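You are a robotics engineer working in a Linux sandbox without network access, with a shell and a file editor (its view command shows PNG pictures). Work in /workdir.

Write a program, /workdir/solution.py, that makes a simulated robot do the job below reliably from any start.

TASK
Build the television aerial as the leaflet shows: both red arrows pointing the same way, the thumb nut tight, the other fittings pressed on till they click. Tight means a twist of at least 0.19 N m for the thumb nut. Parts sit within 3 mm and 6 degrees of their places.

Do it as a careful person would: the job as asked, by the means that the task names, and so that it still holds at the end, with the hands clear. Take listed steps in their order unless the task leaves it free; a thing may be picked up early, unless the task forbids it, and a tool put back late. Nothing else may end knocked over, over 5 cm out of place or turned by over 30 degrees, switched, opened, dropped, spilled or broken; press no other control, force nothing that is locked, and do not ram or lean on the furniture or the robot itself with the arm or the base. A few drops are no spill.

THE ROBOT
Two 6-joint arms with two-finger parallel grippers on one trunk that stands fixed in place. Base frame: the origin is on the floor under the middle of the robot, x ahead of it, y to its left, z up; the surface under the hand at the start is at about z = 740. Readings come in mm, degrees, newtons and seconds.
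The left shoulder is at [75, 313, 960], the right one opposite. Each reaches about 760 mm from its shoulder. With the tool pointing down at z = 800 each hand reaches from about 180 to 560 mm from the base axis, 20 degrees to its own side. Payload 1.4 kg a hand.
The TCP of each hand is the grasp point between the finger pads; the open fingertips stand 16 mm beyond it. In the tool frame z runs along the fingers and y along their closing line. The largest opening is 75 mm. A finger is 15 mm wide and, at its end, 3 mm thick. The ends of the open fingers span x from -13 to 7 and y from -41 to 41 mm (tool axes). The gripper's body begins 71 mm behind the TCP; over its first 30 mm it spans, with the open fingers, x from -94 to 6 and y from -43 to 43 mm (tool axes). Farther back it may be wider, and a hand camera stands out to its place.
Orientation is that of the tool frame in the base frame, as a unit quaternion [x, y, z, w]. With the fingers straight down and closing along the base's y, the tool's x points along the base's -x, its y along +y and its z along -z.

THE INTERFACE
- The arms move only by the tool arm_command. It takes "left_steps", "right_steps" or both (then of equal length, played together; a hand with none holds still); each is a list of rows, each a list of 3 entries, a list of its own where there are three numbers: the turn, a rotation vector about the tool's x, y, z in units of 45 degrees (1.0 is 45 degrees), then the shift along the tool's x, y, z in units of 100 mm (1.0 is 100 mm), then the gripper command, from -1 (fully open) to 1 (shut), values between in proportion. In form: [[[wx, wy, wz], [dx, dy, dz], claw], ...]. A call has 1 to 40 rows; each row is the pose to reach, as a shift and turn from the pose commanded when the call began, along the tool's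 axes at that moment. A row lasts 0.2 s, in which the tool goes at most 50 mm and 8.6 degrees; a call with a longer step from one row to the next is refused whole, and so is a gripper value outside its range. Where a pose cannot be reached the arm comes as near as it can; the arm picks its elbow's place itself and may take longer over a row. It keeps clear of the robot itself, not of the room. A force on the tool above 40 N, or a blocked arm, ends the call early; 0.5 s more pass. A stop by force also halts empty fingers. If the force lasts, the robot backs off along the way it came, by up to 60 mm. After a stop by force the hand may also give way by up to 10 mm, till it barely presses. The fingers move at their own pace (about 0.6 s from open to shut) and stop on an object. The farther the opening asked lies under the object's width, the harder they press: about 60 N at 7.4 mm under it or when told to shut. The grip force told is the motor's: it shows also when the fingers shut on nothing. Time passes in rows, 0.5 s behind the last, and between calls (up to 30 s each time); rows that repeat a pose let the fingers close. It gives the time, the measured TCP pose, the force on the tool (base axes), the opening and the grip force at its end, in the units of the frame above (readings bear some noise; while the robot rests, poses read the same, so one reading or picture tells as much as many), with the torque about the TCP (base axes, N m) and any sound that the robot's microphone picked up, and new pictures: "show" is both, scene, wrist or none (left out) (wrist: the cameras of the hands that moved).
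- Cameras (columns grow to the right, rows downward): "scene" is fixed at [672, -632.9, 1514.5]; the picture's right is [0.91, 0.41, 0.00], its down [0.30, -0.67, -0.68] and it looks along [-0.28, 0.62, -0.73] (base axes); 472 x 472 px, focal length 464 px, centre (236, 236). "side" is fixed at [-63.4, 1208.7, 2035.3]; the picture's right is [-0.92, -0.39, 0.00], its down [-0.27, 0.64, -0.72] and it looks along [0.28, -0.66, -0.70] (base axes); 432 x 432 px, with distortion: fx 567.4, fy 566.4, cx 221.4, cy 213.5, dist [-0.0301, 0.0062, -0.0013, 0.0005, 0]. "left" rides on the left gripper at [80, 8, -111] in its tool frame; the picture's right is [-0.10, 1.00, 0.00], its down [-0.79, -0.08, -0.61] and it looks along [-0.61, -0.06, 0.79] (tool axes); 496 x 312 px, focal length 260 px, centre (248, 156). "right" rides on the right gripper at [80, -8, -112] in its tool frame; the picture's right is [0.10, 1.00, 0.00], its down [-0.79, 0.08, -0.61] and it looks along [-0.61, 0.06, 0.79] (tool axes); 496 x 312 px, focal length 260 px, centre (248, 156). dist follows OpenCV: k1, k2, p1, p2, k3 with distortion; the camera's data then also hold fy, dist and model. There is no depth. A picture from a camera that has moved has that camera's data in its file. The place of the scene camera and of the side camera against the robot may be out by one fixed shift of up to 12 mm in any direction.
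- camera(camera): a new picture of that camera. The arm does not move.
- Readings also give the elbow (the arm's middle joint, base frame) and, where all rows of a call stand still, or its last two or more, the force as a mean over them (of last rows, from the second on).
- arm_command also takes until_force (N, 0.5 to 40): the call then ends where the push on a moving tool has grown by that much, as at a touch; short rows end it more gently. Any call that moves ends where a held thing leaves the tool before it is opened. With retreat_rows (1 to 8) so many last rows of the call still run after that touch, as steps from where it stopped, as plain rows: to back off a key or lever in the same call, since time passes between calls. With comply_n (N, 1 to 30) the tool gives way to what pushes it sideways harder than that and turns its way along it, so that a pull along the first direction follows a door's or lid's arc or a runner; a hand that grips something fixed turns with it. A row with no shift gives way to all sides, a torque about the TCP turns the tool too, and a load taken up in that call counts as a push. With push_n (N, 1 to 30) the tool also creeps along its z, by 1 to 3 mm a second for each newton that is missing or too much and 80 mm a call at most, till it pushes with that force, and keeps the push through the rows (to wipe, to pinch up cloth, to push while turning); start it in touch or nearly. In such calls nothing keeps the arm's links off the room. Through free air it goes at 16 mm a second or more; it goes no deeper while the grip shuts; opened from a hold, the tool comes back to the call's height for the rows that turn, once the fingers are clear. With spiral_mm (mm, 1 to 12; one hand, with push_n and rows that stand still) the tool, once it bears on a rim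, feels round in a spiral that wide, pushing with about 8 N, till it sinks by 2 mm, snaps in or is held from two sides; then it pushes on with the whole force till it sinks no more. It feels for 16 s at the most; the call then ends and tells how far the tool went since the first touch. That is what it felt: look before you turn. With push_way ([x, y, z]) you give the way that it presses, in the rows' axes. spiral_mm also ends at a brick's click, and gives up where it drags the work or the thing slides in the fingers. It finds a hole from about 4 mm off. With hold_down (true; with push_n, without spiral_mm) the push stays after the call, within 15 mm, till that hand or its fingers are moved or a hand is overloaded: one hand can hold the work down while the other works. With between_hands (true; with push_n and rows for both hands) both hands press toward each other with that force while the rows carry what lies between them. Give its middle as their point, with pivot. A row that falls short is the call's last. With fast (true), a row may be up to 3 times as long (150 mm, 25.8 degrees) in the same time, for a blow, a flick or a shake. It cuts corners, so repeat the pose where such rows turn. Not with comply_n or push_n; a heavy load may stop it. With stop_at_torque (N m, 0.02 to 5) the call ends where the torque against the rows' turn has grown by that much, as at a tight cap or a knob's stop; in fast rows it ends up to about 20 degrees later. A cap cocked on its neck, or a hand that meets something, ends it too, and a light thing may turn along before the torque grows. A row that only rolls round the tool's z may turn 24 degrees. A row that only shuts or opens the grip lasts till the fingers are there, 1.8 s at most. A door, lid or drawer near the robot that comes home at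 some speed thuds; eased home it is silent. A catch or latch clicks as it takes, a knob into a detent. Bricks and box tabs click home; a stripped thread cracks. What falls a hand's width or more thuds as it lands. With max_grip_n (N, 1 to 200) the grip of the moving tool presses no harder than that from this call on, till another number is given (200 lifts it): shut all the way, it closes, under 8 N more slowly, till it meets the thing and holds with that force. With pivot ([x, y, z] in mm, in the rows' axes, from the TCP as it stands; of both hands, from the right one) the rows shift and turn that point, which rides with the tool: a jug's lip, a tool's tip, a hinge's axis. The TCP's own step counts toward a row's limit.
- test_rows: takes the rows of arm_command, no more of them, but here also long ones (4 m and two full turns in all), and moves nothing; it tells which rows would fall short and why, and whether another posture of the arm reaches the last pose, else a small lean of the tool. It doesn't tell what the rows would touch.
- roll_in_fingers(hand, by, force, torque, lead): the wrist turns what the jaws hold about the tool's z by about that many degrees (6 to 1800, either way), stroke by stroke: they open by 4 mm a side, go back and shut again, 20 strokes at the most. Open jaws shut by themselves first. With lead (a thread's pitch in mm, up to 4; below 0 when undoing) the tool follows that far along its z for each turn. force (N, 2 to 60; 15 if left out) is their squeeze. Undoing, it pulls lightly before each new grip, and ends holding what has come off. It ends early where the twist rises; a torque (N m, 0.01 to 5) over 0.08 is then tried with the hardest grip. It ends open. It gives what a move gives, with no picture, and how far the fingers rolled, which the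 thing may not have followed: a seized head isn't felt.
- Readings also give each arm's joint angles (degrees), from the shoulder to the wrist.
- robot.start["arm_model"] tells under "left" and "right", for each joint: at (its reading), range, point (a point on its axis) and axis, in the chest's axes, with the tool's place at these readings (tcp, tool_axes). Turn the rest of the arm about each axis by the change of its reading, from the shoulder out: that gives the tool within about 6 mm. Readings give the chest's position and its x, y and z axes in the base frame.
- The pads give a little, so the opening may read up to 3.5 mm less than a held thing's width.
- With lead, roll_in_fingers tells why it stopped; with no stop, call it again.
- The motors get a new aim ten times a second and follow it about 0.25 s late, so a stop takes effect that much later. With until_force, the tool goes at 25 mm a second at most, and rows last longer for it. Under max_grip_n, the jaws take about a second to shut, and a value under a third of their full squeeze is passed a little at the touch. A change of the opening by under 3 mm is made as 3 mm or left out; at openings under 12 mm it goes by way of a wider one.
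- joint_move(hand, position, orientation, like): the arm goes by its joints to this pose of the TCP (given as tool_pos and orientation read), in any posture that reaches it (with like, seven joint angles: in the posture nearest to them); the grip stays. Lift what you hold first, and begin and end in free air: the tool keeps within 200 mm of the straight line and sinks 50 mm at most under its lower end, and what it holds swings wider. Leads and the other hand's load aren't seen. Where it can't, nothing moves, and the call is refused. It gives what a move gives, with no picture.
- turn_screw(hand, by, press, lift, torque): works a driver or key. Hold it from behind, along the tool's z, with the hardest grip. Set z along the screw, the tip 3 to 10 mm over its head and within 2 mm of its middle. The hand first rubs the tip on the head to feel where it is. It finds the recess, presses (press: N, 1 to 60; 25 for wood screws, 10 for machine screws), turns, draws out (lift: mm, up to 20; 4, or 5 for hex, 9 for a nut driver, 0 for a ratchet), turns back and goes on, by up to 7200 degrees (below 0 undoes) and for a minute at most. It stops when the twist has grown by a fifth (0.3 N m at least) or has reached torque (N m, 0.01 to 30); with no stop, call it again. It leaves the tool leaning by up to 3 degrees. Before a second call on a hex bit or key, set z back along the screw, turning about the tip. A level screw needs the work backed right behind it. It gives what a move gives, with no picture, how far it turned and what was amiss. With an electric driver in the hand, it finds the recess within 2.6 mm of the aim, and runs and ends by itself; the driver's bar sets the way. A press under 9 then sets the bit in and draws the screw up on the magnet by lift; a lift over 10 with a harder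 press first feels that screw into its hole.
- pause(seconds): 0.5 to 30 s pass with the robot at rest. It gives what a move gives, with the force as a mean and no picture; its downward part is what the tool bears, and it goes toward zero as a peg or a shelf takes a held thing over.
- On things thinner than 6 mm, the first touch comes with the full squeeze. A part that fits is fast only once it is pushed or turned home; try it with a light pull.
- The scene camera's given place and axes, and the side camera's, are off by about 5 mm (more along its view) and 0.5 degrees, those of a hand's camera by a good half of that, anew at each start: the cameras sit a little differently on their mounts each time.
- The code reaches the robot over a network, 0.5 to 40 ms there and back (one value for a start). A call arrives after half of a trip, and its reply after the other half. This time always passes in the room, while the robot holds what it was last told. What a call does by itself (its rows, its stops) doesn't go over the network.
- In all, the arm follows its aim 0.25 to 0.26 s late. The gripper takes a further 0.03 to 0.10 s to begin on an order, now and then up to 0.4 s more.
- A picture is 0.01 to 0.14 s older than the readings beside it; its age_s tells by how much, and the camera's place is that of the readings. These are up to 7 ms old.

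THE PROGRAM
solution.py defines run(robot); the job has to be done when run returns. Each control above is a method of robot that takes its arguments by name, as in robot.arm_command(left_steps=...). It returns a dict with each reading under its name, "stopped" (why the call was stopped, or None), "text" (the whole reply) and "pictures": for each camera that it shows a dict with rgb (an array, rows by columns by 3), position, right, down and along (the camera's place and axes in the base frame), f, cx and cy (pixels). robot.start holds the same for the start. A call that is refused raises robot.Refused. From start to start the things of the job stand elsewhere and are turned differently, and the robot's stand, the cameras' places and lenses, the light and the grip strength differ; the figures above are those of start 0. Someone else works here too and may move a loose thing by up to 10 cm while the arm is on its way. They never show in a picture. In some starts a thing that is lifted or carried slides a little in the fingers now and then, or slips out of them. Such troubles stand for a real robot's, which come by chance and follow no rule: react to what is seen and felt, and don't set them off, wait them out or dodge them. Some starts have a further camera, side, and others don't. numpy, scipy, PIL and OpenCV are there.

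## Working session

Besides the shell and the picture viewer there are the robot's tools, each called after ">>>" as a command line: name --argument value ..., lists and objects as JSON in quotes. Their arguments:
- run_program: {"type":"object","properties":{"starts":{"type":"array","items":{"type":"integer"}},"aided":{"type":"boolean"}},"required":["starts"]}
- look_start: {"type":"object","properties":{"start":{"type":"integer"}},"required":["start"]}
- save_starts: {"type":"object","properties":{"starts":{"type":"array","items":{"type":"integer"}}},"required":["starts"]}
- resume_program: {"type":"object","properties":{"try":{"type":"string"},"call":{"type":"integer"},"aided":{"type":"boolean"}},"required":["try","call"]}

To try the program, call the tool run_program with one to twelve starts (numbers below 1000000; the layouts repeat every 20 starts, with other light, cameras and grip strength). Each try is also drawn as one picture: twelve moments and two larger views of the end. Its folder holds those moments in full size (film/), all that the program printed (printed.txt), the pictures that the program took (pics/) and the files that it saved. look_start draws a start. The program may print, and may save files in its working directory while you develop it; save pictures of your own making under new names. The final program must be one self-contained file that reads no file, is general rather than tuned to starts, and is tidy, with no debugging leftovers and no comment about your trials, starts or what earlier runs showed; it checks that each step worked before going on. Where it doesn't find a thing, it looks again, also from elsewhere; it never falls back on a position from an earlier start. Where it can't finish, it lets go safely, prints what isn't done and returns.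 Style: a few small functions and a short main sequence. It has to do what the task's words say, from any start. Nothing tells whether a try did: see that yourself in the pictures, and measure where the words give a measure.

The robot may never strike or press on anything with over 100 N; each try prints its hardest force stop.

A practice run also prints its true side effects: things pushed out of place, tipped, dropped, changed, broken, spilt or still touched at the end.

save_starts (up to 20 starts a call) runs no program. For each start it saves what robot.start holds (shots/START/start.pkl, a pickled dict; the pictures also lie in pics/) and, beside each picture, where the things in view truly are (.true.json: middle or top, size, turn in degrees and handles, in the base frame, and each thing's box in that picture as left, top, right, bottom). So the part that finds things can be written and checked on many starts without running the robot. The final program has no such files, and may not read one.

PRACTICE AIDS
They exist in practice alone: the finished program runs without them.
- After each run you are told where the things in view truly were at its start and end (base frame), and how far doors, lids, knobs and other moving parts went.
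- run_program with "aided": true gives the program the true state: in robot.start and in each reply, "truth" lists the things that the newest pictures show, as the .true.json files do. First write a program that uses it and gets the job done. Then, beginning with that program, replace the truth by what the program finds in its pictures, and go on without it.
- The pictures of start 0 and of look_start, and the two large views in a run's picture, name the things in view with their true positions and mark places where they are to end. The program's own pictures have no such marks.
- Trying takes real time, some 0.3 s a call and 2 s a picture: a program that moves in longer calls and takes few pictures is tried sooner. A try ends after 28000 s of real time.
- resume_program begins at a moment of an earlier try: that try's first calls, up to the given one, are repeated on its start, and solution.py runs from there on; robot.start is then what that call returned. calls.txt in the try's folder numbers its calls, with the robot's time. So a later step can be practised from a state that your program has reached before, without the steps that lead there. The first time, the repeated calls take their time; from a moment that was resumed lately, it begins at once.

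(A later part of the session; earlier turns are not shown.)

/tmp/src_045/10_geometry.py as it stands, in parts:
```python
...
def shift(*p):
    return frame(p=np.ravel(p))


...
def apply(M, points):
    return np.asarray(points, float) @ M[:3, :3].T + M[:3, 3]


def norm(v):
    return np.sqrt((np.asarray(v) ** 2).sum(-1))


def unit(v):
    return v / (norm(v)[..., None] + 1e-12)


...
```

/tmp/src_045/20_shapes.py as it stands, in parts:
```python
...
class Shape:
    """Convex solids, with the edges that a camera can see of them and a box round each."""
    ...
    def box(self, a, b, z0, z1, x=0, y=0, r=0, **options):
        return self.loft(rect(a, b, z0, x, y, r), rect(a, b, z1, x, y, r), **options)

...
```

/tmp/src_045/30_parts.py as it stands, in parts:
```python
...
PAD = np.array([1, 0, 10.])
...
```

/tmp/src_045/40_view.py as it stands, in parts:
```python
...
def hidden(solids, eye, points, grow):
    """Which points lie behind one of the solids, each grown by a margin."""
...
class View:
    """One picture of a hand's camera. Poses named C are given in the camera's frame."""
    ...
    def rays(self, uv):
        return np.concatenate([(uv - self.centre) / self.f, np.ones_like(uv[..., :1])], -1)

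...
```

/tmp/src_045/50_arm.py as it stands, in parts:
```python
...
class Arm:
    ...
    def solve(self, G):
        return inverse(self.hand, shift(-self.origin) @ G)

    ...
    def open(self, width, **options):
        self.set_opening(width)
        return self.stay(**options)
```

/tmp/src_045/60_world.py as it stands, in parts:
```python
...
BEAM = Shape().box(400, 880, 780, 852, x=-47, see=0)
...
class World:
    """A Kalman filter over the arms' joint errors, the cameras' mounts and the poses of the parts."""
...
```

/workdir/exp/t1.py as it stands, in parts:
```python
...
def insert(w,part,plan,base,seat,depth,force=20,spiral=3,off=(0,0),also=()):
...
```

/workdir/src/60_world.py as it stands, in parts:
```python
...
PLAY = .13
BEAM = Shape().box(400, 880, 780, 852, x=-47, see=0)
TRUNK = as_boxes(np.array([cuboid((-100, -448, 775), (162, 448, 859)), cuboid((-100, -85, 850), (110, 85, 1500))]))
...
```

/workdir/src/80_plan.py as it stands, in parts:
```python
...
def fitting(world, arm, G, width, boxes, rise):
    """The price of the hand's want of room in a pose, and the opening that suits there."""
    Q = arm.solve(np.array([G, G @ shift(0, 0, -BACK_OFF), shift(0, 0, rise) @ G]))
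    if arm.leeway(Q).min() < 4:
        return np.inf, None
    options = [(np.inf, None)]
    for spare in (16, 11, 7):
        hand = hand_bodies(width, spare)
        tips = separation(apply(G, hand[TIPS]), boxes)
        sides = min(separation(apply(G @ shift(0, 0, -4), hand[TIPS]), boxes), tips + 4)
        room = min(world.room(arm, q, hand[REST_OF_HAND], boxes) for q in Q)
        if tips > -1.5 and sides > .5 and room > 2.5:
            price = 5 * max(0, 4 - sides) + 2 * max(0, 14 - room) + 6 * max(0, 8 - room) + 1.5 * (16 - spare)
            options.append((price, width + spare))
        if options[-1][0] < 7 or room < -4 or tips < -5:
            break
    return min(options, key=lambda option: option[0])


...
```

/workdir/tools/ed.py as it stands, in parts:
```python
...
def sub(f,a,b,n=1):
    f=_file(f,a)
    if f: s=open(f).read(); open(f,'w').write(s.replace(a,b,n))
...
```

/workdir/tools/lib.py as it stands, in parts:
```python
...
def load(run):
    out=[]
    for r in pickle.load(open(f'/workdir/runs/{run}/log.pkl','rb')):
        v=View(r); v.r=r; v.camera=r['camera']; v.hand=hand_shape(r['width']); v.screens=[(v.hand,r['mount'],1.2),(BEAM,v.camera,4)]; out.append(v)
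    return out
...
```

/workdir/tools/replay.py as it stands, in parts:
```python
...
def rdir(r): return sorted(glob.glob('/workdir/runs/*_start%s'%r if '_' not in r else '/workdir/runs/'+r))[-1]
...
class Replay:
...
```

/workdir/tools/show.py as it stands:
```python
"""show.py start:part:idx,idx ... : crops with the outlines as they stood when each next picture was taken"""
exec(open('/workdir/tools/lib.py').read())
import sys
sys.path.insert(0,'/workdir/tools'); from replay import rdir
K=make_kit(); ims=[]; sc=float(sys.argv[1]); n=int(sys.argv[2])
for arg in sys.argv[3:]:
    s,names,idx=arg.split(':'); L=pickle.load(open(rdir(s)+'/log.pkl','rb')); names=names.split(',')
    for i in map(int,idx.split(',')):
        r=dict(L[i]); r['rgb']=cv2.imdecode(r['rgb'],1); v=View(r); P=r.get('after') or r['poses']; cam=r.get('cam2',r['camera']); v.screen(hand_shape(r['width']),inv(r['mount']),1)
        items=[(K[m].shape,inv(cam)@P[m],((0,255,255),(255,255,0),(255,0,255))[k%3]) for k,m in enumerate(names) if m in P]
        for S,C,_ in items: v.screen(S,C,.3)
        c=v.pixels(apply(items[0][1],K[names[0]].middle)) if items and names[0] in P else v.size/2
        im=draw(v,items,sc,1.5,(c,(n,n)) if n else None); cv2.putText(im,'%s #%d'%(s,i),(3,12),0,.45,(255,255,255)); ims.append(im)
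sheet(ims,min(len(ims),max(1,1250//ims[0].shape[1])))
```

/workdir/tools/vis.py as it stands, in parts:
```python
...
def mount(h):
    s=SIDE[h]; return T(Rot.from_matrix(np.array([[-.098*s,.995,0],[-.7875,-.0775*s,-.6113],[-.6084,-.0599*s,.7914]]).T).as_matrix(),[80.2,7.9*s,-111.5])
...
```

```bash
cd /workdir && cat tools/cmd.py tools/vw.py | cut -c1-220; head -12 tools/why.py tools/rt.py tools/sv2.py | cut -c1-200; cat exp/common.py | cut -c1-160
```

```text
# cmd.py RUN t0 t1: commanded against read joints
exec(open('/workdir/tools/st.py').read())
tape=pickle.load(open('/workdir/runs/%s/tape.pkl'%sys.argv[1],'rb')); a,b=map(float,sys.argv[2:4])
def pose(r,h):
    x=np.array(r[h+'_orientation'],float); return shift(r[h+'_tool_pos'])@turn(unit(x[:3]),2*np.degrees(np.arctan2(norm(x[:3]),x[3])))
np.set_printoptions(precision=1)
C={h:pose(tape[0][2],h) for h in SIDE}
for i,(n,k,r) in enumerate(tape):
    if n!='arm_command': continue
    h='left' if 'left_steps' in k else 'right'; w,d,_=k[h+'_steps'][-1]
    C[h]=C[h]@step(np.r_[np.multiply(d,100),np.radians(np.multiply(w,45))])
    if r['stopped'] or 'out of reach' in r['text']: C[h]=pose(r,h)
    if a<=r['t']<=b:
        q=inverse(h,pose(r,h)); print(i,r['t'],h[0],len(k[h+'_steps']),q,inverse(h,C[h])-q,np.array(r[h+'_ft_force']),np.array(r[h+'_torque'])*10,*[l[:200] for l in r['text'].split('\n') if not l.startswith(('t:','left_'
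# vw.py: scene(run, idxs) -> world and views from a log
exec(open('/workdir/tools/st.py').read())
def scene(run,idxs):
    L=pickle.load(open('/workdir/runs/%s/log.pkl'%run,'rb')); t=L[idxs[0]]['t']
    fs=[(float(f.split('state_')[1][:-4]),f) for f in glob.glob('/workdir/runs/%s/state_*.pkl'%run)]
    w=state(max([x for x in fs if x[0]<=t+.1] or [min(fs)])[1]); views=[]
    for i in idxs:
        r=dict(L[i]); r['rgb']=cv2.imdecode(r['rgb'],1); v=View(r); a=w.arms[r['hand']=='right']
        v.arm,v.read,v.hand=a,r['read'],hand_shape(r['width']); a.read=r['read']; a.view=None; views.append(v); w.recall(v)
        for p in w.known():
            if p.seat is None: w.track(v,p,.58)
    return w,views,[L[i] for i in idxs]
==> tools/why.py <==
# why.py run:idx:part[:-other] ... : the planner in the scene after a logged picture
exec(open('/workdir/tools/vw.py').read())
import time
def at(run,i):
    L=pickle.load(open('/workdir/runs/%s/log.pkl'%run,'rb')); t=L[i]['t']
    fs=[(float(f.split('state_')[1][:-4]),f) for f in glob.glob('/workdir/runs/%s/state_*.pkl'%run)]
    w=state(max(x for x in fs if x[0]<=t+.1)[1]); P=L[i].get('after') or L[i]['poses']
    for n,p in w.parts.items():
        if not p.holder: p.pose=P.get(n)
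    return w
def explain(w,p,top=12):
    P=Planner(w,p,[w.where(p),w.where(p.base)@p.seat]+waystations(w,p)); print(len(P.ways),'of',len(p.ways),P.prices.shape)

==> tools/rt.py <==
# rt.py: held(run, idx, part) -> world with the part in the hand that took the picture
exec(open('/workdir/tools/why.py').read().split("if __name__")[0])
def held(run,i,n):
    L=pickle.load(open('/workdir/runs/%s/log.pkl'%run,'rb')); w=at(run,i); r=L[i]; a=w.arms[r['hand']=='right']
    for b in w.arms: b.read=rest(b.hand)
    a.read=r['read']; a.width=r['width']; p=w.parts[n]
    cam=r.get('cam2',r['camera']); a.origin=a.origin+(cam@inv(r['mount']))[:3,3]-a.tool[:3,3]
    w.put(p,r['mount']@inv(cam)@p.pose,np.eye(6),a); a.load=p; p.leg=Leg(a,inv(p.pose),a.width+.3,None,None,None,None); return w,a,p

==> tools/sv2.py <==
# sv2.py runs...: replays the survey; scores of the big things, calibration against the run's last, parts against the truth
import sys; sys.path.insert(0,'/workdir/tools'); from replay import *
import glob,time
for run in sys.argv[1:]:
    G={'LOUD':True}; exec(''.join(open(f).read() for f in sorted(glob.glob('/workdir/src/[1-8]*.py'))+['/workdir/exp/common.py']),G)
    R=Replay(run); th=G['truths'](R.start); w=G['World'](R); fo=G['Arm'].follow; G['Arm'].follow=lambda *a,**k:fo(*a,**k) or True; t=time.process_time()
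    ov=G['overview']; V=[]; G['overview']=lambda w:V.extend(ov(w)) or V
    try: G['survey'](w)
    except End: print('(end)',end='')
    t=time.process_time()-t; S=pickle.load(open(sorted(glob.glob(rdir(run)+'/state_*.pkl'),key=lambda f:float(f.split('state_')[1][:-4]))[-1],'rb'))
    o=[]
    for n in ('fittings board','rod board','foot'):

import pickle
NAMES={'aerial foot':'foot','aerial boom':'boom','aerial mast':'mast','dipole lid':'lid','gain knob':'knob','loop dipole':'dipole','reflector grid':'reflector',
def truths(reply):
    out={}
    for t in reply.get('truth') or []:
        n=NAMES.get(t['name'])
        if 'director' in t['name']: n={v:k for k,v in ROD_LENGTHS.items()}[int(round(t['size'][1]))]
        if n: out[n]=t
    return out
def truth_pose(n,t):
    M=shift(*t['centre'][:2],t['foot_top_z'][0])@turn(Z,t['yaw'])
    if n=='boom': M=M@shift(-3,0,0)
    return M
LOG=[]
def keep(view,tag,**k):
    a=view.arm
    LOG.append(dict(rgb=view.rgb,f=view.f,cx=view.centre[0]+.5,cy=view.centre[1]+.5,hand=a.hand,read=a.read.copy(),q=a.q.copy(),mount=a.mount.copy(),camera=view
def dump(): pickle.dump(LOG,open('log.pkl','wb'))
np.set_printoptions(precision=2,suppress=True,linewidth=170)
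def aided_start(robot,views=6):
    w=World(robot); th=truths(robot.start)
    for a in w.arms:
        v=w.picture(a); print('mount',w.find_mount(v))
    for n,t in th.items(): w.put(w.parts[n],truth_pose(n,t),spread(.4,.4,.2,.05,.05,.4) if n=='foot' else spread(1.5,1.5,.3,.3,.3,1))
    foot=w.parts['foot']
    for a in w.arms:
        travel(w,a,rest(a.hand))
    for a in w.arms:
        dirs=[]
        for k in range(views):
            v=look_at(w,a,foot.pose[:3,3]+[0,0,30],260 if k<2 else 200,dirs,room=35 if k<2 else 20)
            if k<3: w.find_mount(v)
            q=w.track(v,foot); keep(v,'foot',quality=q)
        print(a.hand,q,a.errors[1],a.origin)
        travel(w,a,rest(a.hand))
    return w,th
CALLS=[]
_call=Arm.call
def _logged(self,rows,show=None,**o):
    r=_call(self,rows,show,**o); h=self.hand
    CALLS.append(dict(hand=h,cmd=inverse(h,self.command),read=self.read.copy(),F=np.array(r[h+'_ft_force']),T=np.array(r[h+'_torque']),t=r['t'],n=len(rows),o=o,
    return r
Arm.call=_logged
def dump(): pickle.dump(LOG,open('log.pkl','wb')); pickle.dump(CALLS,open('calls.pkl','wb'))
import glob
def save(w,tag='',**more):
    t=max(a.reply['t'] for a in w.arms)
    ref=lambda v:('@arm',v.hand) if isinstance(v,Arm) else ('@part',v.name) if isinstance(v,Part) else v
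    S=dict(P=w.P,more=more,tag=tag,arms=[{k:ref(v) for k,v in vars(a).items() if k not in('robot','reply')} for a in w.arms],
           parts={n:{k:ref(v) for k,v in vars(p).items() if k not in('shape','ways','turns','middle')} for n,p in w.parts.items()},
           world={k:v for k,v in vars(w).items() if k not in('robot','arms','parts','P','views')})
    pickle.dump(S,open('state_%.1f.pkl'%t,'wb')); print('SAVED',tag,'%.1f'%t)
def restore(robot):
    fs=sorted(glob.glob('/workdir/runs/*/state_%.1f.pkl'%robot.start['t']))
    if not fs: return None
    S=pickle.load(open(fs[-1],'rb')); w=World(robot); w.P=S['P']; print('RESTORED',fs[-1],S['tag'])
    A={a.hand:a for a in w.arms}
    un=lambda v:(A if v[0]=='@arm' else w.parts)[v[1]] if isinstance(v,tuple) and len(v)==2 and isinstance(v[0],str) and v[0][:1]=='@' else v
    for a,d in zip(w.arms,S['arms']): vars(a).update({k:un(v) for k,v in d.items()})
    for n,d in S['parts'].items(): vars(w.parts[n]).update({k:un(v) for k,v in d.items()})
    vars(w).update(S['world']); w.more=S['more']
    return w
```

```bash
cd /workdir && cat tools/replay.py | cut -c1-200; sed -n 1,58p src/50_arm.py | grep -n "" | sed -n 20,58p; head -8 tools/fall.py | cut -c1-200
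```

```text
"""replay.py RUNDIR [time-of-state] : runs solution.py against the recorded replies"""
import sys,pickle,cv2,glob,numpy as np
def rdir(r): return sorted(glob.glob('/workdir/runs/*_start%s'%r if '_' not in r else '/workdir/runs/'+r))[-1]
class End(BaseException): pass
class Replay:
    class Refused(Exception): pass
    def __init__(s,run,t=None):
        s.tape=pickle.load(open(rdir(run)+'/tape.pkl','rb')); s.k=0
        if t: s.k=[k for k,e in enumerate(s.tape) if abs(e[2].get('t',-1)-t)<.051][-1]
        s.start=s.get()
    def get(s):
        r=dict(s.tape[s.k][2]); s.k+=1; r['pictures']={n:{**p,'rgb':cv2.imdecode(p['rgb'],1)} for n,p in r['pictures'].items()}; return r
    def __getattr__(s,name):
        def f(**k):
            if s.k>=len(s.tape) or s.tape[s.k][0]!=name or {x for x in k if 'steps' in x}!={x for x in s.tape[s.k][1] if 'steps' in x}: raise End(name)
            return s.get()
        return f
if __name__=='__main__':
    G={'LOUD':True}; exec(compile(open('/workdir/solution.py').read(),'/workdir/solution.py','exec'),G)
    try: G['run'](Replay(sys.argv[1],float(sys.argv[2]) if sys.argv[2:] else None))
    except End as e: print('END of tape',e)
20:    """One arm. Each true joint angle is the read one plus four errors: play, a fixed offset, a sag
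21:    under the hand's weight and a drift over its range. The arm's base may be shifted too."""
22:
23:    def __init__(self, robot, hand, state):
24:        self.robot, self.hand, self.state = robot, hand, state
25:        self.errors = np.array([0 * SAG, 0 * SAG, SAG, 0 * SAG])
26:        self.origin, self.mount = np.zeros(3), nominal_mount(hand)
27:        self.lag, self.way, self.travel = np.zeros(6), np.zeros(6), 0.0
28:        self.read, self.load, self.claw, self.clicked = None, None, -1.0, False
29:        self.view = self.white = self.held = None
30:        self.unsure = False
31:        self.take(robot.start)
32:        self.command, self.target = forward(hand, self.read), self.q
33:
34:    def take(self, reply):
35:        x = np.array(reply[self.hand + '_orientation'], float)
36:        pose = shift(reply[self.hand + '_tool_pos']) @ turn(unit(x[:3]), 2 * np.degrees(np.arctan2(norm(x[:3]), x[3])))
37:        q = inverse(self.hand, pose)
38:        if self.read is not None:
39:            self.travel += np.abs(q - self.read).max()
40:        self.read, self.reply, self.width = q, reply, reply[self.hand + '_width']
41:        self.force, self.torque = np.array(reply[self.hand + '_ft_force']), np.array(reply[self.hand + '_torque'])
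42:        self.clicked |= any(line.startswith('heard') and ('snap' in line or 'click' in line) for line in reply['text'].splitlines())
43:        return reply
44:
45:    def give(self, q, force, point=(0, 0, 0), torque=(0, 0, 0)):
46:        """How far the joints' aims must lead for the tool to press with a force at a point of its frame."""
47:        F = self.frames(q)
48:        moments = np.cross(apply(F[6], point) - F[:6, :3, 3], force) / 1000 + torque
49:        return (F[range(6), :3, JOINT_AXES] * moments).sum(1) / STIFFNESS
50:
51:    def rebase(self):
52:        """Works out the commanded pose from the motors' load, after a call that chose its own end."""
53:        self.stay(4)
54:        lead = self.give(self.q, -self.force, torque=-self.torque)
55:        self.anchor(lead)
56:        self.unsure = True
57:
58:    def anchor(self, lead):
# fall.py starts... : planner on random fallen poses
exec(open('/workdir/tools/p.py').read().split("if __name__")[0])
import os
ONLY=os.environ.get('ONLY','').split(); N=int(os.environ.get('N',2))
def world_at(s):
    global out
    out=[]; w,th=truth_world(s); K=w.parts; f='/tmp/foot_%d.pkl'%(s%20)
    for n in ['mast','foot','knob','boom','washer','nut','dipole','reflector','lid',*ROD_LENGTHS]:
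```

```bash
cd /workdir && cat > tools/st.py <<'E'
# st.py: state(file) -> a World as it was saved
exec(open('/workdir/tools/lib.py').read())
import sys,glob,os
sys.path.insert(0,'/workdir/tools'); from replay import Replay,rdir
def state(f):
    w=World(Replay(os.path.basename(os.path.dirname(f)))); S=pickle.load(open(f,'rb')); w.P,w.area,w.fence=S['P'],S['area'],S['fence']
    for a,d in zip(w.arms,S['arms']): vars(a).update(d)
    for n,(pose,last,h,*f) in S['parts'].items(): p=w.parts[n]; p.pose,p.last,p.holder,p.fitted=pose,last,h and w.parts[h],f[0] if f else bool(h)
    return w
E
python tools/cmd.py 045_start39 1116 1131 | cut -c1-170; echo; python tools/cmd.py 045_start29 1091 1106 | cut -c1-170; python tools/show.py 0.8 0 045_start24:blue:146,147,148
```

```text
509 1117.0 l 30 [-37.   37.5  73.5  66.9   1.5   0. ] [ 0.4  0.6  0.2 -0.4  0.2  0.3] [ 3.  -1.7  2.6] [-0.2  0.4 -0.2]
510 1117.9 l 2 [-36.8  37.2  74.1  66.3   1.6   0.1] [ 0.2  1.   0.1 -0.   0.1  0.2] [ 0.4 -1.3  4.3] [ 0.  -0.2  0.2]
511 1119.2 l 4 [-36.9  37.3  74.1  66.2   1.6   0.1] [ 0.2  1.7  1.4 -2.3  0.   0.1] [ 2.1 -1.3  7.1] [ 0.6 -0.2 -0.1]
512 1120.5 l 4 [-36.9  37.1  74.5  65.8   1.6   0.1] [ 0.2  2.8  1.3 -2.8  0.1  0. ] [-0.2 -0.3 11.1] [ 0.3 -0.2 -0.3]
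513 1121.8 l 4 [-37.   37.   74.8  65.5   1.5   0. ] [ 0.3  3.3  1.8 -3.5  0.   0.2] [-1.3  0.4 11.9] [ 0.5  0.1 -0.2]
514 1123.1 l 4 [-37.   37.1  74.9  65.4   1.5   0.1] [ 0.1  3.7  2.3 -4.2 -0.   0. ] [-0.8 -0.2 15.3] [ 0.5  0.5 -0.1]
515 1124.4 l 4 [-37.   36.8  75.3  64.9   1.6   0.1] [ 0.1  4.5  2.2 -4.4 -0.   0.1] [ 0.8 -1.8 16.6] [ 0.2  0.4 -0.1]
516 1125.7 l 4 [-37.   36.8  75.4  64.9   1.6   0. ] [ 0.2  4.7  2.9 -5.2 -0.   0.1] [-1.   0.  17.6] [ 0.2  0.9 -0.5]
517 1126.8 l 4 [-37.1  36.5  76.5  63.7   1.7   0. ] [0. 0. 0. 0. 0. 0.] [ 2.2 -2.2  1. ] [ 0.   0.2 -0.1] heard: snap
518 1128.1 l 4 [-37.1  36.5  76.5  63.6   1.7   0.1] [ 0.  -0.  -0.   0.  -0.  -0.1] [ 0.1 -0.5  1.5] [ 0.2  0.2 -0.2]
519 1129.4 l 4 [-37.2  36.4  76.6  63.5   1.7   0. ] [-0.  -0.3 -0.5  0.2  0.2  0. ] [ 1.6 -1.1  1. ] [0.2 0.6 0.1]
520 1130.1 l 1 [-37.1  36.5  76.5  63.6   1.9   0.1] [-0.1 -0.4 -0.3  0.1  0.1 -0.1] [-1.3  0.8 -0.2] [ 0.2  0.4 -0.1]

493 1091.8 l 2 [-30.7  40.3  67.3  65.9   3.4   8.2] [-0.2  0.1  0.2 -0.2 -0.   0.1] [-0.8  0.3  0.4] [ 0.2 -0.2  0. ]
494 1094.6 l 11 [-30.8  39.7  69.4  63.7   3.2   8.2] [-0.1  0.9  0.4 -0.5 -0.   0. ] [ 0.8 -0.8  3.2] [0.5 0.  0.2]
495 1095.9 l 4 [-30.9  39.7  69.6  63.6   3.    8.1] [-0.1  2.4  1.2 -0.3  0.3  0.1] [-2.6  2.4  7.1] [ 0.  -0.7 -0.2]
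496 1097.2 l 4 [-31.   39.5  69.9  63.3   3.    8.2] [-0.2  3.4  1.6 -0.3  0.2 -0.1] [-0.1  0.7 10.4] [-0.1 -0.8 -0.2]
497 1098.5 l 4 [-31.1  39.5  70.1  63.1   2.7   8.1] [-0.2  3.8  2.1 -0.4  0.4  0. ] [ 0.3  0.5 12.2] [-0.4 -1.1 -0.3]
498 1099.8 l 4 [-31.1  39.5  70.2  63.    2.7   8.1] [-0.2  4.4  2.6 -0.6  0.3 -0.1] [-0.2  0.5 13.4] [-0.2 -1.1 -0.1]
499 1101.1 l 4 [-31.2  39.3  70.5  62.7   2.3   7.9] [-0.1  5.2  2.7 -0.5  0.7  0.2] [ 0.2  0.2 17.4] [-0.1 -0.9 -0.1]
500 1102.4 l 4 [-31.2  39.3  70.6  62.6   2.3   7.9] [-0.2  5.6  3.3 -0.7  0.5 -0.1] [-0.2  0.7 18.7] [-0.1 -1.2 -0.1]
501 1103.8 l 4 [-31.2  39.8  71.2  61.8   2.    7.8] [-0.3  6.   3.3 -0.1  0.9 -0.1] [ 1.8 -0.4 35.1] [-0.4  4.9 -0.6] heard: snap
502 1105.1 l 4 [-31.2  39.6  70.9  61.7   2.    7.7] [-0.2  0.1  0.3 -0.  -0.1  0.1] [-1.9  0.  -0.3] [-1.7 -2.5 -0.3]
503 1106.0 l 1 [-31.2  39.6  70.9  61.8   2.    7.8] [-0.2  0.1  0.3 -0.  -0.1 -0. ] [-0.3  0.3  0. ] [-0.1  0.  -0.4]
```

View /workdir/v/a.png

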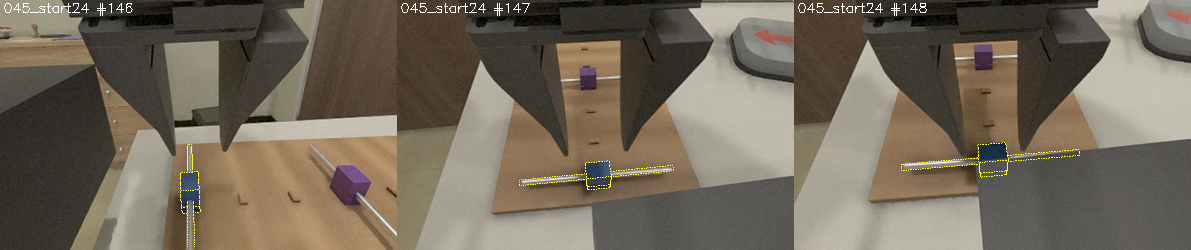

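```bash
cd /workdir && cat > /tmp/be3.py <<'E'
exec(open('/workdir/tools/st.py').read())
L=pickle.load(open(rdir('045_start24')+'/log.pkl','rb'))
def ray(i,u,v):
    r=dict(L[i]); r['rgb']=cv2.imdecode(r['rgb'],1); V=View(r); cam=r.get('cam2',r['camera'])
    return cam[:3,3],unit(cam[:3,:3]@V.rays(np.array([495-u/.8,311-v/.8])))
R=[ray(147,196,205),ray(148,186,155),ray(146,97,67)]
A=sum(np.eye(3)-np.outer(d,d) for e,d in R); b=sum((np.eye(3)-np.outer(d,d))@e for e,d in R); P=np.linalg.solve(A,b); print(P,[norm(np.cross(P-e,d)).round(1) for e,d in R],[e.round() for e,d in R])
e,d=ray(146,113,167); t=np.linalg.lstsq(d[:2,None],P[:2]-e[:2],rcond=None)[0]; print(e+t*d)
E
python /tmp/be3.py
```

```text
[165.5  432.31 858.91] [np.float64(1.5), np.float64(1.5), np.float64(0.3)] [array([144., 435., 928.]), array([145., 432., 899.]), array([217., 300., 883.])]
[159.7  429.77 784.91]
```

```bash
cd /workdir && cat tools/ed.py && python - <<'E'
exec(open('/workdir/tools/ed.py').read())
sub('60',"BEAM = Shape().box(400, 880, 780, 852, x=-47, see=0)","BEAM = Shape().box(400, 866, 783, 859, x=-35, see=0)")
sub('80','''    options = [(np.inf, None)]
    for spare''','''    blind = hidden(BEAM.solids, apply(G @ shift(0, 0, -16), arm.mount[:3, 3]), apply(G, [PAD]), 8)[0]
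    options = [(np.inf, None)]
    for spare''')
sub('80',"options.append((price, width + spare))","options.append((price + 25 * blind, width + spare))")
sub('80',"if options[-1][0] < 7 or room","if options[-1][0] < 7 + 25 * blind or room")
E
cat par; cat tools/pr.py | cut -c1-220 | head -50; ./par tools/pr.py 3 4 8 9 10 18 19 23 2>&1 | cut -c1-260
```

```text
import glob as _G
def _file(f,a):
    fs=[f] if f.endswith('.py') else _G.glob('/workdir/src/%s*.py'%f)+sorted(_G.glob('/workdir/src/*.py'))
    for g in fs:
        if a in open(g).read(): return g
    print('NOT FOUND',f,repr(a[:70]))
def sub(f,a,b,n=1):
    f=_file(f,a)
    if f: s=open(f).read(); open(f,'w').write(s.replace(a,b,n))
def cut(f,a,b,new):
    f=_file(f,a)
    if f:
        s=open(f).read(); i=s.index(a); j=s.find(b,i+1) if b else len(s)
        if j<0: print('END NOT FOUND',f,b)
        else: open(f,'w').write(s[:i]+new+s[j:])
#!/bin/bash
# par script args... : splits args over two processes
export OMP_NUM_THREADS=1 OPENBLAS_NUM_THREADS=1
s=$1; shift; a=(); b=(); k=0; for x in "$@"; do if ((k++%2)); then b+=($x); else a+=($x); fi; done
python $s ${a[@]} > /tmp/o1 2>&1 & python $s ${b[@]} > /tmp/o2 2>&1; wait; cat /tmp/o1 /tmp/o2
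# pr.py starts...: dry run with routes and noise in the places
exec(open('/workdir/tools/p.py').read().split("if __name__")[0])
import os
_ex=explore; EX=[]
def explore(*a):
    t=time.time(); r=_ex(*a); EX.append('[x%s %.0fs]'%(r and len(r),time.time()-t)); return r
def dry(w,p,rng=None):
    txt=''
    for k in range(5):
        leg=plan(w,p)[0]
        if not leg: return txt+'FAIL'
        a=leg.arm; sl=lambda M:np.degrees(np.arccos(-(M@leg.grip)[2,2]))
        for b in w.arms:
            if b is not a: b.read=rest(b.hand)
        txt+='%s%d>%d%s'%(a.hand[0].upper(),sl(p.pose),sl(leg.target),'y' if leg.width==20 else '')
        try:
            a.width=leg.openings[0]; route(w,a,a.solve(p.pose@leg.grip@shift(0,0,-BACK_OFF)))
            a.read=a.solve(p.pose@leg.grip); a.width=leg.width; take_hold(w,a,p,leg.grip); a.read=a.solve(shift(0,0,22+p.depth)@a.tool); p.leg=leg
            if apart(inv(p.pose),leg.grip)[1]>6: l2=plan(w,p)[0]; txt+='~' if l2 else '~NONE'; leg=l2 or leg
            G=leg.target@inv(p.pose); route(w,a,a.solve(shift(0,0,25 if leg.settled is not None else p.depth+22)@G))
            a.read=a.solve(G@shift(0,0,-BACK_OFF)); a.width=leg.openings[1]
        except Trouble as e: txt+='NOWAY'
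        txt+=''.join(EX); EX.clear(); a.load=p.holder=None
        if leg.settled is None: return txt
        p.pose=leg.settled; txt+='(%d,%d)'%tuple(p.pose[:2,3])
    return txt+'LOOP'
if __name__=='__main__':
  for s in map(int,sys.argv[1:]):
    w,th=truth_world(20+s%20); K=w.parts; out=[]; t0=time.time(); rng=np.random.default_rng(s); common=rng.normal(0,3.5,3)*[1,1,0]
    for p in w.known(): p.pose=shift(common+rng.normal(0,1,3)*[1,1,0])@p.pose@turn(Z,rng.normal(0,.7))
    mark_out(w)
    for n in ['mast','foot','knob','boom','washer','nut','dipole','reflector','lid',*ROD_LENGTHS]:
        p=K[n]; t1=time.time()
        if n=='foot': bring_foot(w,p); p.pose=shift(rng.normal(0,4,3)*[1,1,0])@p.pose@turn(Z,rng.normal(0,1.5)); out.append('%ds'%(time.time()-t1)); continue
        if p.pose is None: continue
        txt=dry(w,p); p.pose,p.holder,p.fitted=p.seat,p.base,True
        if '(' in txt or '[' in txt or 'FAIL' in txt or 'NO' in txt or '~' in txt: out.append(n[:3]+':'+txt)
    print(s,'%ds'%(time.time()-t0),*out,flush=True)
3 48s L10(370,-5,53) 26s yel:L0>0(302,191)L41>33y(290,379)L10>10
8 75s L0(320,25,90) 43s kno:R21>19(269,-121)R0>0 boo:R14>27~ whi:L2>50y(425,406)L0>0
10 48s R0(360,-20,54) 25s boo:L7>7~ whi:L22>24y(384,342)L42>48y
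19 84s L0(360,-20,54) 52s kno:R26>39(316,-441)R0>0 boo:L14>14~ blu:L24>23y(272,298)L33>42y(396,214)L10>10 pur:L0>0(384,226)L32>42y(388,310)L10>10
4 64s L0(360,85,-294) 34s lid:R10>10[x4 0s] red:L24>50y(307,479)L10>10 yel:L33>42y(259,171)L15>15y gre:L24>50y(279,455)L0>0 whi:L24>24y(309,440)L42>48y
9 57s L0(360,-20,54) 28s ora:L15>42y(316,227)R32>42y(388,-336)R0>0 blu:L33>42y(380,219)L10>10 pur:L42>33y(384,303)L10>10
18 45s L10(350,25,66) 23s boo:R7>7~(228,43)L0>0
23 61s L0(360,25,66) 33s boo:R0>0(233,9)L0>0 yel:L0>0(440,368)L41>33y(281,386)L10>10
```

```bash
cd /workdir && ./mk dbg r1 && free -g | head -2 && nproc
```

```text
               total        used        free      shared  buff/cache   available
Mem:               3           0           3           0           0           3
2
```

>>> run_program --starts '[40,41,42,45,46,47,48,54]' --aided true

```text
start 40: the program ran to its end; ended at 1556 s after 694 calls; force stops 0; side effects: none; picture: runs/046_start40/film.png
truly, at the start (base frame, mm): aerial foot middle [468.0, -45.0, 759.0], turned -29.0 degrees; aerial boom middle [320.0, 57.0, 749.0], turned -90.0 degrees; thick washer middle [374.0, -211.0, 750.0], turned -1.0 degrees; aerial mast middle [418.0, -199.0, 815.0], turned -92.0 degrees; gain knob middle [351.0, -394.0, 753.0], turned -172.0 degrees; thumb nut middle [415.0, -264.0, 755.0], turned -33.0 degrees; reflector grid middle [589.0, -286.0, 797.0], turned -2.0 degrees; loop dipole middle [509.0, -283.0, 760.0], turned -2.0 degrees; dipole lid middle [389.0, -318.0, 754.0], turned 106.0 degrees; director rod middle [396.0, 374.0, 760.0], turned 2.0 degrees; director rod middle [522.0, 379.0, 760.0], turned 2.0 degrees; director rod middle [354.0, 372.0, 760.0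], turned 2.0 degrees; director rod middle [477.0, 336.0, 755.0], turned 4.0 degrees; director rod middle [312.0, 370.0, 760.0], turned 2.0 degrees; director rod middle [438.0, 376.0, 760.0], turned 2.0 degrees; director rod middle [595.0, 420.0, 751.0], turned 4.0 degrees
truly, at the end (base frame, mm): aerial foot middle [450.0, 19.0, 759.0], turned 65.0 degrees; aerial boom middle [451.0, 22.0, 868.0], turned 65.0 degrees; thick washer middle [450.0, 18.0, 873.0], turned 33.0 degrees; aerial mast middle [450.0, 18.0, 815.0], turned 65.0 degrees; gain knob middle [437.0, -44.0, 776.0], turned -129.0 degrees; thumb nut middle [450.0, 18.0, 882.0], turned -24.0 degrees; reflector grid middle [373.0, -142.0, 919.0], turned 64.0 degrees; loop dipole middle [395.0, -97.0, 882.0], turned -116.0 degrees; dipole lid middle [395.0, -97.0, 897.0], turned -116.0 degrees; director rod middle [415.0, -55.0, 882.0], turned -115.0 degrees; director rod middle [430.0, -23.0, 882.0], turned -115.0 degrees; director rod middle [470.0, 60.0, 882.0], turned -115.0 degrees; director rod middle [485.0, 92.0, 882.0], turned -116.0 degrees; director rod middle [500.0, 124.0, 882.0], turned -116.0 degrees; director rod middle [515.0, 155.0, 882.0], turned -115.0 degrees; director rod middle [530.0, 187.0, 882.0], turned 65.0 degrees
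rss 350 MB cpu 285 s wall 1337 s

start 41: the program ran to its end; ended at 1179 s after 558 calls; force stops 0; side effects: none; picture: runs/046_start41/film.png
truly, at the start (base frame, mm): aerial foot middle [505.0, 102.0, 759.0], turned 85.0 degrees; aerial boom middle [358.0, 111.0, 749.0], turned -83.0 degrees; thick washer middle [379.0, -173.0, 750.0], turned 90.0 degrees; aerial mast middle [439.0, -143.0, 815.0], turned -90.0 degrees; gain knob middle [369.0, -130.0, 756.0], turned -44.0 degrees; thumb nut middle [379.0, -233.0, 755.0], turned 90.0 degrees; reflector grid middle [614.0, -224.0, 797.0], turned 0.0 degrees; loop dipole middle [534.0, -224.0, 760.0], turned 0.0 degrees; dipole lid middle [449.0, -263.0, 754.0], turned 0.0 degrees; director rod middle [449.0, 437.0, 755.0], turned 180.0 degrees; director rod middle [573.0, 455.0, 760.0], turned 0.0 degrees; director rod middle [405.0, 456.0, 760.0], turned 0.0 degrees; director rod middle [531.0, 455.0, 760.0], turned 0.0 degrees; director rod middle [363.0, 456.0, 760.0], turned 0.0 degrees; director rod middle [489.0, 456.0, 760.0], turned 0.0 degrees; director rod middle [653.0, 455.0, 748.0], turned -50.0 degrees
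truly, at the end (base frame, mm): aerial foot middle [492.0, 25.0, 759.0], turned 80.0 degrees; aerial boom middle [492.0, 28.0, 868.0], turned 80.0 degrees; thick washer middle [492.0, 25.0, 873.0], turned 20.0 degrees; aerial mast middle [492.0, 25.0, 815.0], turned -100.0 degrees; gain knob middle [496.0, -39.0, 776.0], turned 139.0 degrees; thumb nut middle [492.0, 25.0, 882.0], turned -109.0 degrees; reflector grid middle [462.0, -151.0, 919.0], turned 80.0 degrees; loop dipole middle [471.0, -101.0, 882.0], turned 80.0 degrees; dipole lid middle [471.0, -101.0, 898.0], turned 80.0 degrees; director rod middle [478.0, -56.0, 882.0], turned 80.0 degrees; director rod middle [484.0, -20.0, 882.0], turned -99.0 degrees; director rod middle [499.0, 70.0, 882.0], turned -99.0 degrees; director rod middle [505.0, 105.0, 882.0], turned -99.0 degrees; director rod middle [511.0, 139.0, 882.0], turned -99.0 degrees; director rod middle [517.0, 174.0, 882.0], turned -100.0 degrees; director rod middle [523.0, 208.0, 882.0], turned 81.0 degrees
rss 227 MB cpu 203 s wall 1093 s

start 42: the program ran to its end; ended at 1396 s after 666 calls; force stops 0; side effects: none; picture: runs/046_start42/film.png
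truly, at the start (base frame, mm): aerial foot middle [509.0, 52.0, 759.0], turned -76.0 degrees; aerial boom middle [321.0, 117.0, 749.0], turned -91.0 degrees; thick washer middle [336.0, -275.0, 750.0], turned 162.0 degrees; aerial mast middle [385.0, -140.0, 815.0], turned -91.0 degrees; gain knob middle [423.0, -345.0, 748.0], turned -151.0 degrees; thumb nut middle [369.0, -200.0, 755.0], turned -33.0 degrees; reflector grid middle [559.0, -222.0, 797.0], turned -1.0 degrees; loop dipole middle [479.0, -221.0, 760.0], turned -1.0 degrees; dipole lid middle [394.0, -260.0, 754.0], turned -1.0 degrees; director rod middle [401.0, 425.0, 760.0], turned 2.0 degrees; director rod middle [527.0, 428.0, 760.0], turned 2.0 degrees; director rod middle [359.0, 424.0, 760.0], turned 2.0 degrees; director rod middle [480.0, 442.0, 755.0], turned 24.0 degrees; director rod middle [317.0, 422.0, 760.0], turned 2.0 degrees; director rod middle [443.0, 426.0, 760.0], turned 2.0 degrees; director rod middle [574.0, 381.0, 755.0], turned 166.0 degrees
truly, at the end (base frame, mm): aerial foot middle [450.0, 61.0, 759.0], turned 66.0 degrees; aerial boom middle [451.0, 64.0, 867.0], turned 63.0 degrees; thick washer middle [450.0, 61.0, 872.0], turned 161.0 degrees; aerial mast middle [450.0, 61.0, 815.0], turned 65.0 degrees; gain knob middle [438.0, -2.0, 776.0], turned -114.0 degrees; thumb nut middle [450.0, 61.0, 882.0], turned -53.0 degrees; reflector grid middle [368.0, -97.0, 919.0], turned 63.0 degrees; loop dipole middle [391.0, -53.0, 882.0], turned -117.0 degrees; dipole lid middle [391.0, -53.0, 897.0], turned 62.0 degrees; director rod middle [412.0, -12.0, 882.0], turned -117.0 degrees; director rod middle [429.0, 20.0, 882.0], turned -117.0 degrees; director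 rod middle [471.0, 102.0, 882.0], turned -117.0 degrees; director rod middle [487.0, 133.0, 882.0], turned 63.0 degrees; director rod middle [503.0, 164.0, 882.0], turned -117.0 degrees; director rod middle [519.0, 195.0, 882.0], turned -117.0 degrees; director rod middle [536.0, 226.0, 882.0], turned 62.0 degrees
rss 266 MB cpu 227 s wall 1234 s

start 45: the program ran to its end; ended at 1212 s after 578 calls; force stops 0; side effects: none; picture: runs/046_start45/film.png
truly, at the start (base frame, mm): aerial foot middle [456.0, -41.0, 759.0], turned -52.0 degrees; aerial boom middle [267.0, 8.0, 749.0], turned -87.0 degrees; thick washer middle [334.0, -392.0, 750.0], turned 133.0 degrees; aerial mast middle [330.0, -248.0, 815.0], turned -90.0 degrees; gain knob middle [254.0, -211.0, 753.0], turned -2.0 degrees; thumb nut middle [270.0, -338.0, 755.0], turned 90.0 degrees; reflector grid middle [505.0, -328.0, 797.0], turned 0.0 degrees; loop dipole middle [420.0, -296.0, 760.0], turned 165.0 degrees; dipole lid middle [325.0, -322.0, 754.0], turned 171.0 degrees; director rod middle [354.0, 327.0, 760.0], turned -5.0 degrees; director rod middle [480.0, 316.0, 760.0], turned -5.0 degrees; director rod middle [313.0, 331.0, 760.0], turned -5.0 degrees; director rod middle [438.0, 320.0, 760.0], turned -5.0 degrees; director rod middle [232.0, 367.0, 747.0], turned -3.0 degrees; director rod middle [396.0, 323.0, 760.0], turned -5.0 degrees; director rod middle [540.0, 338.0, 755.0], turned -4.0 degrees
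truly, at the end (base frame, mm): aerial foot middle [408.0, 38.0, 759.0], turned 67.0 degrees; aerial boom middle [409.0, 40.0, 868.0], turned 67.0 degrees; thick washer middle [408.0, 38.0, 873.0], turned -175.0 degrees; aerial mast middle [408.0, 38.0, 815.0], turned 67.0 degrees; gain knob middle [397.0, -25.0, 776.0], turned -133.0 degrees; thumb nut middle [408.0, 38.0, 882.0], turned -72.0 degrees; reflector grid middle [338.0, -126.0, 919.0], turned -113.0 degrees; loop dipole middle [358.0, -80.0, 882.0], turned 67.0 degrees; dipole lid middle [358.0, -80.0, 897.0], turned -114.0 degrees; director rod middle [376.0, -38.0, 882.0], turned -113.0 degrees; director rod middle [390.0, -5.0, 882.0], turned 67.0 degrees; director rod middle [426.0, 80.0, 882.0], turned -113.0 degrees; director rod middle [440.0, 112.0, 882.0], turned -113.0 degrees; director rod middle [454.0, 144.0, 882.0], turned -113.0 degrees; director rod middle [468.0, 176.0, 882.0], turned -113.0 degrees; director rod middle [482.0, 208.0, 882.0], turned 67.0 degrees
rss 336 MB cpu 203 s wall 1123 s

start 46: the program ran to its end; ended at 1245 s after 553 calls; force stops 0; side effects: none; picture: runs/046_start46/film.png
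truly, at the start (base frame, mm): aerial foot middle [452.0, 180.0, 759.0], turned 176.0 degrees; aerial boom middle [264.0, 116.0, 749.0], turned -86.0 degrees; thick washer middle [286.0, -168.0, 750.0], turned 89.0 degrees; aerial mast middle [346.0, -139.0, 815.0], turned -91.0 degrees; gain knob middle [340.0, -351.0, 752.0], turned 90.0 degrees; thumb nut middle [284.0, -228.0, 755.0], turned 89.0 degrees; reflector grid middle [520.0, -223.0, 797.0], turned -1.0 degrees; loop dipole middle [440.0, -221.0, 760.0], turned -1.0 degrees; dipole lid middle [376.0, -234.0, 754.0], turned -124.0 degrees; director rod middle [335.0, 429.0, 760.0], turned 1.0 degrees; director rod middle [461.0, 432.0, 760.0], turned 1.0 degrees; director rod middle [293.0, 428.0, 760.0], turned 1.0 degrees; director rod middle [419.0, 431.0, 760.0], turned 1.0 degrees; director rod middle [251.0, 427.0, 760.0], turned 1.0 degrees; director rod middle [377.0, 430.0, 760.0], turned 1.0 degrees; director rod middle [535.0, 502.0, 751.0], turned -27.0 degrees
truly, at the end (base frame, mm): aerial foot middle [412.0, 57.0, 759.0], turned 67.0 degrees; aerial boom middle [413.0, 59.0, 868.0], turned 66.0 degrees; thick washer middle [412.0, 57.0, 873.0], turned 126.0 degrees; aerial mast middle [412.0, 57.0, 815.0], turned 66.0 degrees; gain knob middle [402.0, -6.0, 776.0], turned -174.0 degrees; thumb nut middle [412.0, 57.0, 882.0], turned -92.0 degrees; reflector grid middle [340.0, -106.0, 919.0], turned 66.0 degrees; loop dipole middle [360.0, -60.0, 882.0], turned -114.0 degrees; dipole lid middle [360.0, -60.0, 897.0], turned -114.0 degrees; director rod middle [379.0, -18.0, 882.0], turned -114.0 degrees; director rod middle [394.0, 15.0, 882.0], turned -113.0 degrees; director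 rod middle [431.0, 99.0, 882.0], turned -114.0 degrees; director rod middle [445.0, 131.0, 882.0], turned -114.0 degrees; director rod middle [459.0, 163.0, 882.0], turned -114.0 degrees; director rod middle [473.0, 195.0, 882.0], turned -114.0 degrees; director rod middle [488.0, 227.0, 882.0], turned 66.0 degrees
Trying again: the lid has slipped
rss 289 MB cpu 218 s wall 1150 s

start 47: the program ran to its end; ended at 1612 s after 768 calls; force stops 0; side effects: none; picture: runs/046_start47/film.png
truly, at the start (base frame, mm): aerial foot middle [487.0, 31.0, 759.0], turned 67.0 degrees; aerial boom middle [321.0, -43.0, 749.0], turned -89.0 degrees; thick washer middle [345.0, -400.0, 750.0], turned 76.0 degrees; aerial mast middle [380.0, -298.0, 815.0], turned -90.0 degrees; gain knob middle [270.0, -463.0, 752.0], turned 94.0 degrees; thumb nut middle [409.0, -346.0, 755.0], turned -14.0 degrees; reflector grid middle [555.0, -378.0, 797.0], turned 0.0 degrees; loop dipole middle [467.0, -420.0, 760.0], turned 176.0 degrees; dipole lid middle [397.0, -442.0, 754.0], turned 10.0 degrees; director rod middle [394.0, 297.0, 760.0], turned -8.0 degrees; director rod middle [519.0, 280.0, 760.0], turned -8.0 degrees; director rod middle [362.0, 349.0, 755.0], turned 178.0 degrees; director rod middle [477.0, 286.0, 760.0], turned -8.0 degrees; director rod middle [289.0, 334.0, 753.0], turned 172.0 degrees; director rod middle [435.0, 291.0, 760.0], turned -8.0 degrees; director rod middle [611.0, 360.0, 747.0], turned -141.0 degrees
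truly, at the end (base frame, mm): aerial foot middle [428.0, 22.0, 759.0], turned 103.0 degrees; aerial boom middle [427.0, 25.0, 868.0], turned 103.0 degrees; thick washer middle [429.0, 22.0, 873.0], turned -106.0 degrees; aerial mast middle [428.0, 22.0, 815.0], turned -77.0 degrees; gain knob middle [457.0, -35.0, 776.0], turned -4.0 degrees; thumb nut middle [428.0, 22.0, 882.0], turned 24.0 degrees; reflector grid middle [467.0, -152.0, 919.0], turned 102.0 degrees; loop dipole middle [456.0, -103.0, 882.0], turned -78.0 degrees; dipole lid middle [456.0, -103.0, 897.0], turned 103.0 degrees; director rod middle [446.0, -58.0, 882.0], turned -76.0 degrees; director rod middle [438.0, -23.0, 882.0], turned -77.0 degrees; director rod middle [418.0, 67.0, 882.0], turned 103.0 degrees; director rod middle [410.0, 101.0, 882.0], turned 102.0 degrees; director rod middle [403.0, 135.0, 882.0], turned 103.0 degrees; director rod middle [395.0, 169.0, 882.0], turned 102.0 degrees; director rod middle [387.0, 203.0, 882.0], turned 102.0 degrees
Trying again: the knob isn't where it was
Trying again: the blue isn't home
rss 276 MB cpu 258 s wall 1395 s

start 48: the program ran to its end; ended at 1198 s after 568 calls; force stops 0; side effects: none; picture: runs/046_start48/film.png
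truly, at the start (base frame, mm): aerial foot middle [359.0, 86.0, 759.0], turned 57.0 degrees; aerial boom middle [209.0, 40.0, 749.0], turned 87.0 degrees; thick washer middle [276.0, -338.0, 750.0], turned 105.0 degrees; aerial mast middle [280.0, -198.0, 815.0], turned -90.0 degrees; gain knob middle [181.0, -364.0, 752.0], turned -156.0 degrees; thumb nut middle [220.0, -288.0, 755.0], turned 90.0 degrees; reflector grid middle [455.0, -278.0, 797.0], turned 0.0 degrees; loop dipole middle [375.0, -278.0, 760.0], turned 0.0 degrees; dipole lid middle [311.0, -267.0, 754.0], turned -135.0 degrees; director rod middle [273.0, 350.0, 760.0], turned 2.0 degrees; director rod middle [399.0, 355.0, 760.0], turned 2.0 degrees; director rod middle [231.0, 349.0, 760.0], turned 2.0 degrees; director rod middle [357.0, 353.0, 760.0], turned 2.0 degrees; director rod middle [189.0, 347.0, 760.0], turned 2.0 degrees; director rod middle [315.0, 352.0, 760.0], turned 2.0 degrees; director rod middle [469.0, 405.0, 751.0], turned 2.0 degrees
truly, at the end (base frame, mm): aerial foot middle [313.0, 47.0, 759.0], turned 92.0 degrees; aerial boom middle [313.0, 50.0, 868.0], turned 91.0 degrees; thick washer middle [313.0, 47.0, 873.0], turned 180.0 degrees; aerial mast middle [313.0, 47.0, 815.0], turned -89.0 degrees; gain knob middle [329.0, -15.0, 776.0], turned 154.0 degrees; thumb nut middle [313.0, 47.0, 882.0], turned 137.0 degrees; reflector grid middle [314.0, -131.0, 919.0], turned -89.0 degrees; loop dipole middle [314.0, -81.0, 882.0], turned 90.0 degrees; dipole lid middle [314.0, -81.0, 897.0], turned -90.0 degrees; director rod middle [313.0, -35.0, 882.0], turned 91.0 degrees; director rod middle [313.0, 1.0, 882.0], turned 91.0 degrees; director rod middle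 [312.0, 93.0, 882.0], turned -89.0 degrees; director rod middle [312.0, 128.0, 882.0], turned -89.0 degrees; director rod middle [311.0, 163.0, 882.0], turned 91.0 degrees; director rod middle [311.0, 198.0, 882.0], turned 91.0 degrees; director rod middle [311.0, 233.0, 882.0], turned 90.0 degrees
rss 307 MB cpu 214 s wall 1132 s

start 54: the program ran to its end; ended at 1207 s after 582 calls; force stops 0; side effects: none; picture: runs/046_start54/film.png
truly, at the start (base frame, mm): aerial foot middle [493.0, 110.0, 759.0], turned 110.0 degrees; aerial boom middle [328.0, 63.0, 749.0], turned -82.0 degrees; thick washer middle [326.0, -308.0, 750.0], turned -56.0 degrees; aerial mast middle [376.0, -200.0, 815.0], turned -91.0 degrees; gain knob middle [281.0, -392.0, 753.0], turned 50.0 degrees; thumb nut middle [428.0, -217.0, 755.0], turned -145.0 degrees; reflector grid middle [550.0, -283.0, 797.0], turned -1.0 degrees; loop dipole middle [493.0, -271.0, 760.0], turned 177.0 degrees; dipole lid middle [385.0, -320.0, 754.0], turned -1.0 degrees; director rod middle [399.0, 395.0, 760.0], turned -1.0 degrees; director rod middle [525.0, 393.0, 760.0], turned -1.0 degrees; director rod middle [357.0, 396.0, 760.0], turned -1.0 degrees; director rod middle [483.0, 394.0, 760.0], turned -1.0 degrees; director rod middle [315.0, 397.0, 760.0], turned -1.0 degrees; director rod middle [441.0, 395.0, 760.0], turned -1.0 degrees; director rod middle [574.0, 447.0, 755.0], turned -58.0 degrees
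truly, at the end (base frame, mm): aerial foot middle [467.0, 27.0, 759.0], turned 80.0 degrees; aerial boom middle [468.0, 30.0, 868.0], turned 80.0 degrees; thick washer middle [467.0, 27.0, 873.0], turned 7.0 degrees; aerial mast middle [467.0, 27.0, 815.0], turned -100.0 degrees; gain knob middle [472.0, -37.0, 776.0], turned -48.0 degrees; thumb nut middle [467.0, 26.0, 882.0], turned -45.0 degrees; reflector grid middle [437.0, -149.0, 919.0], turned -100.0 degrees; loop dipole middle [446.0, -99.0, 882.0], turned 80.0 degrees; dipole lid middle [446.0, -99.0, 897.0], turned 80.0 degrees; director rod middle [454.0, -54.0, 882.0], turned -100.0 degrees; director rod middle [460.0, -19.0, 882.0], turned -99.0 degrees; director rod middle [475.0, 72.0, 882.0], turned -100.0 degrees; director rod middle [481.0, 107.0, 882.0], turned -100.0 degrees; director rod middle [487.0, 141.0, 882.0], turned -99.0 degrees; director rod middle [493.0, 175.0, 882.0], turned -100.0 degrees; director rod middle [499.0, 210.0, 882.0], turned 80.0 degrees
rss 316 MB cpu 203 s wall 1110 s
```

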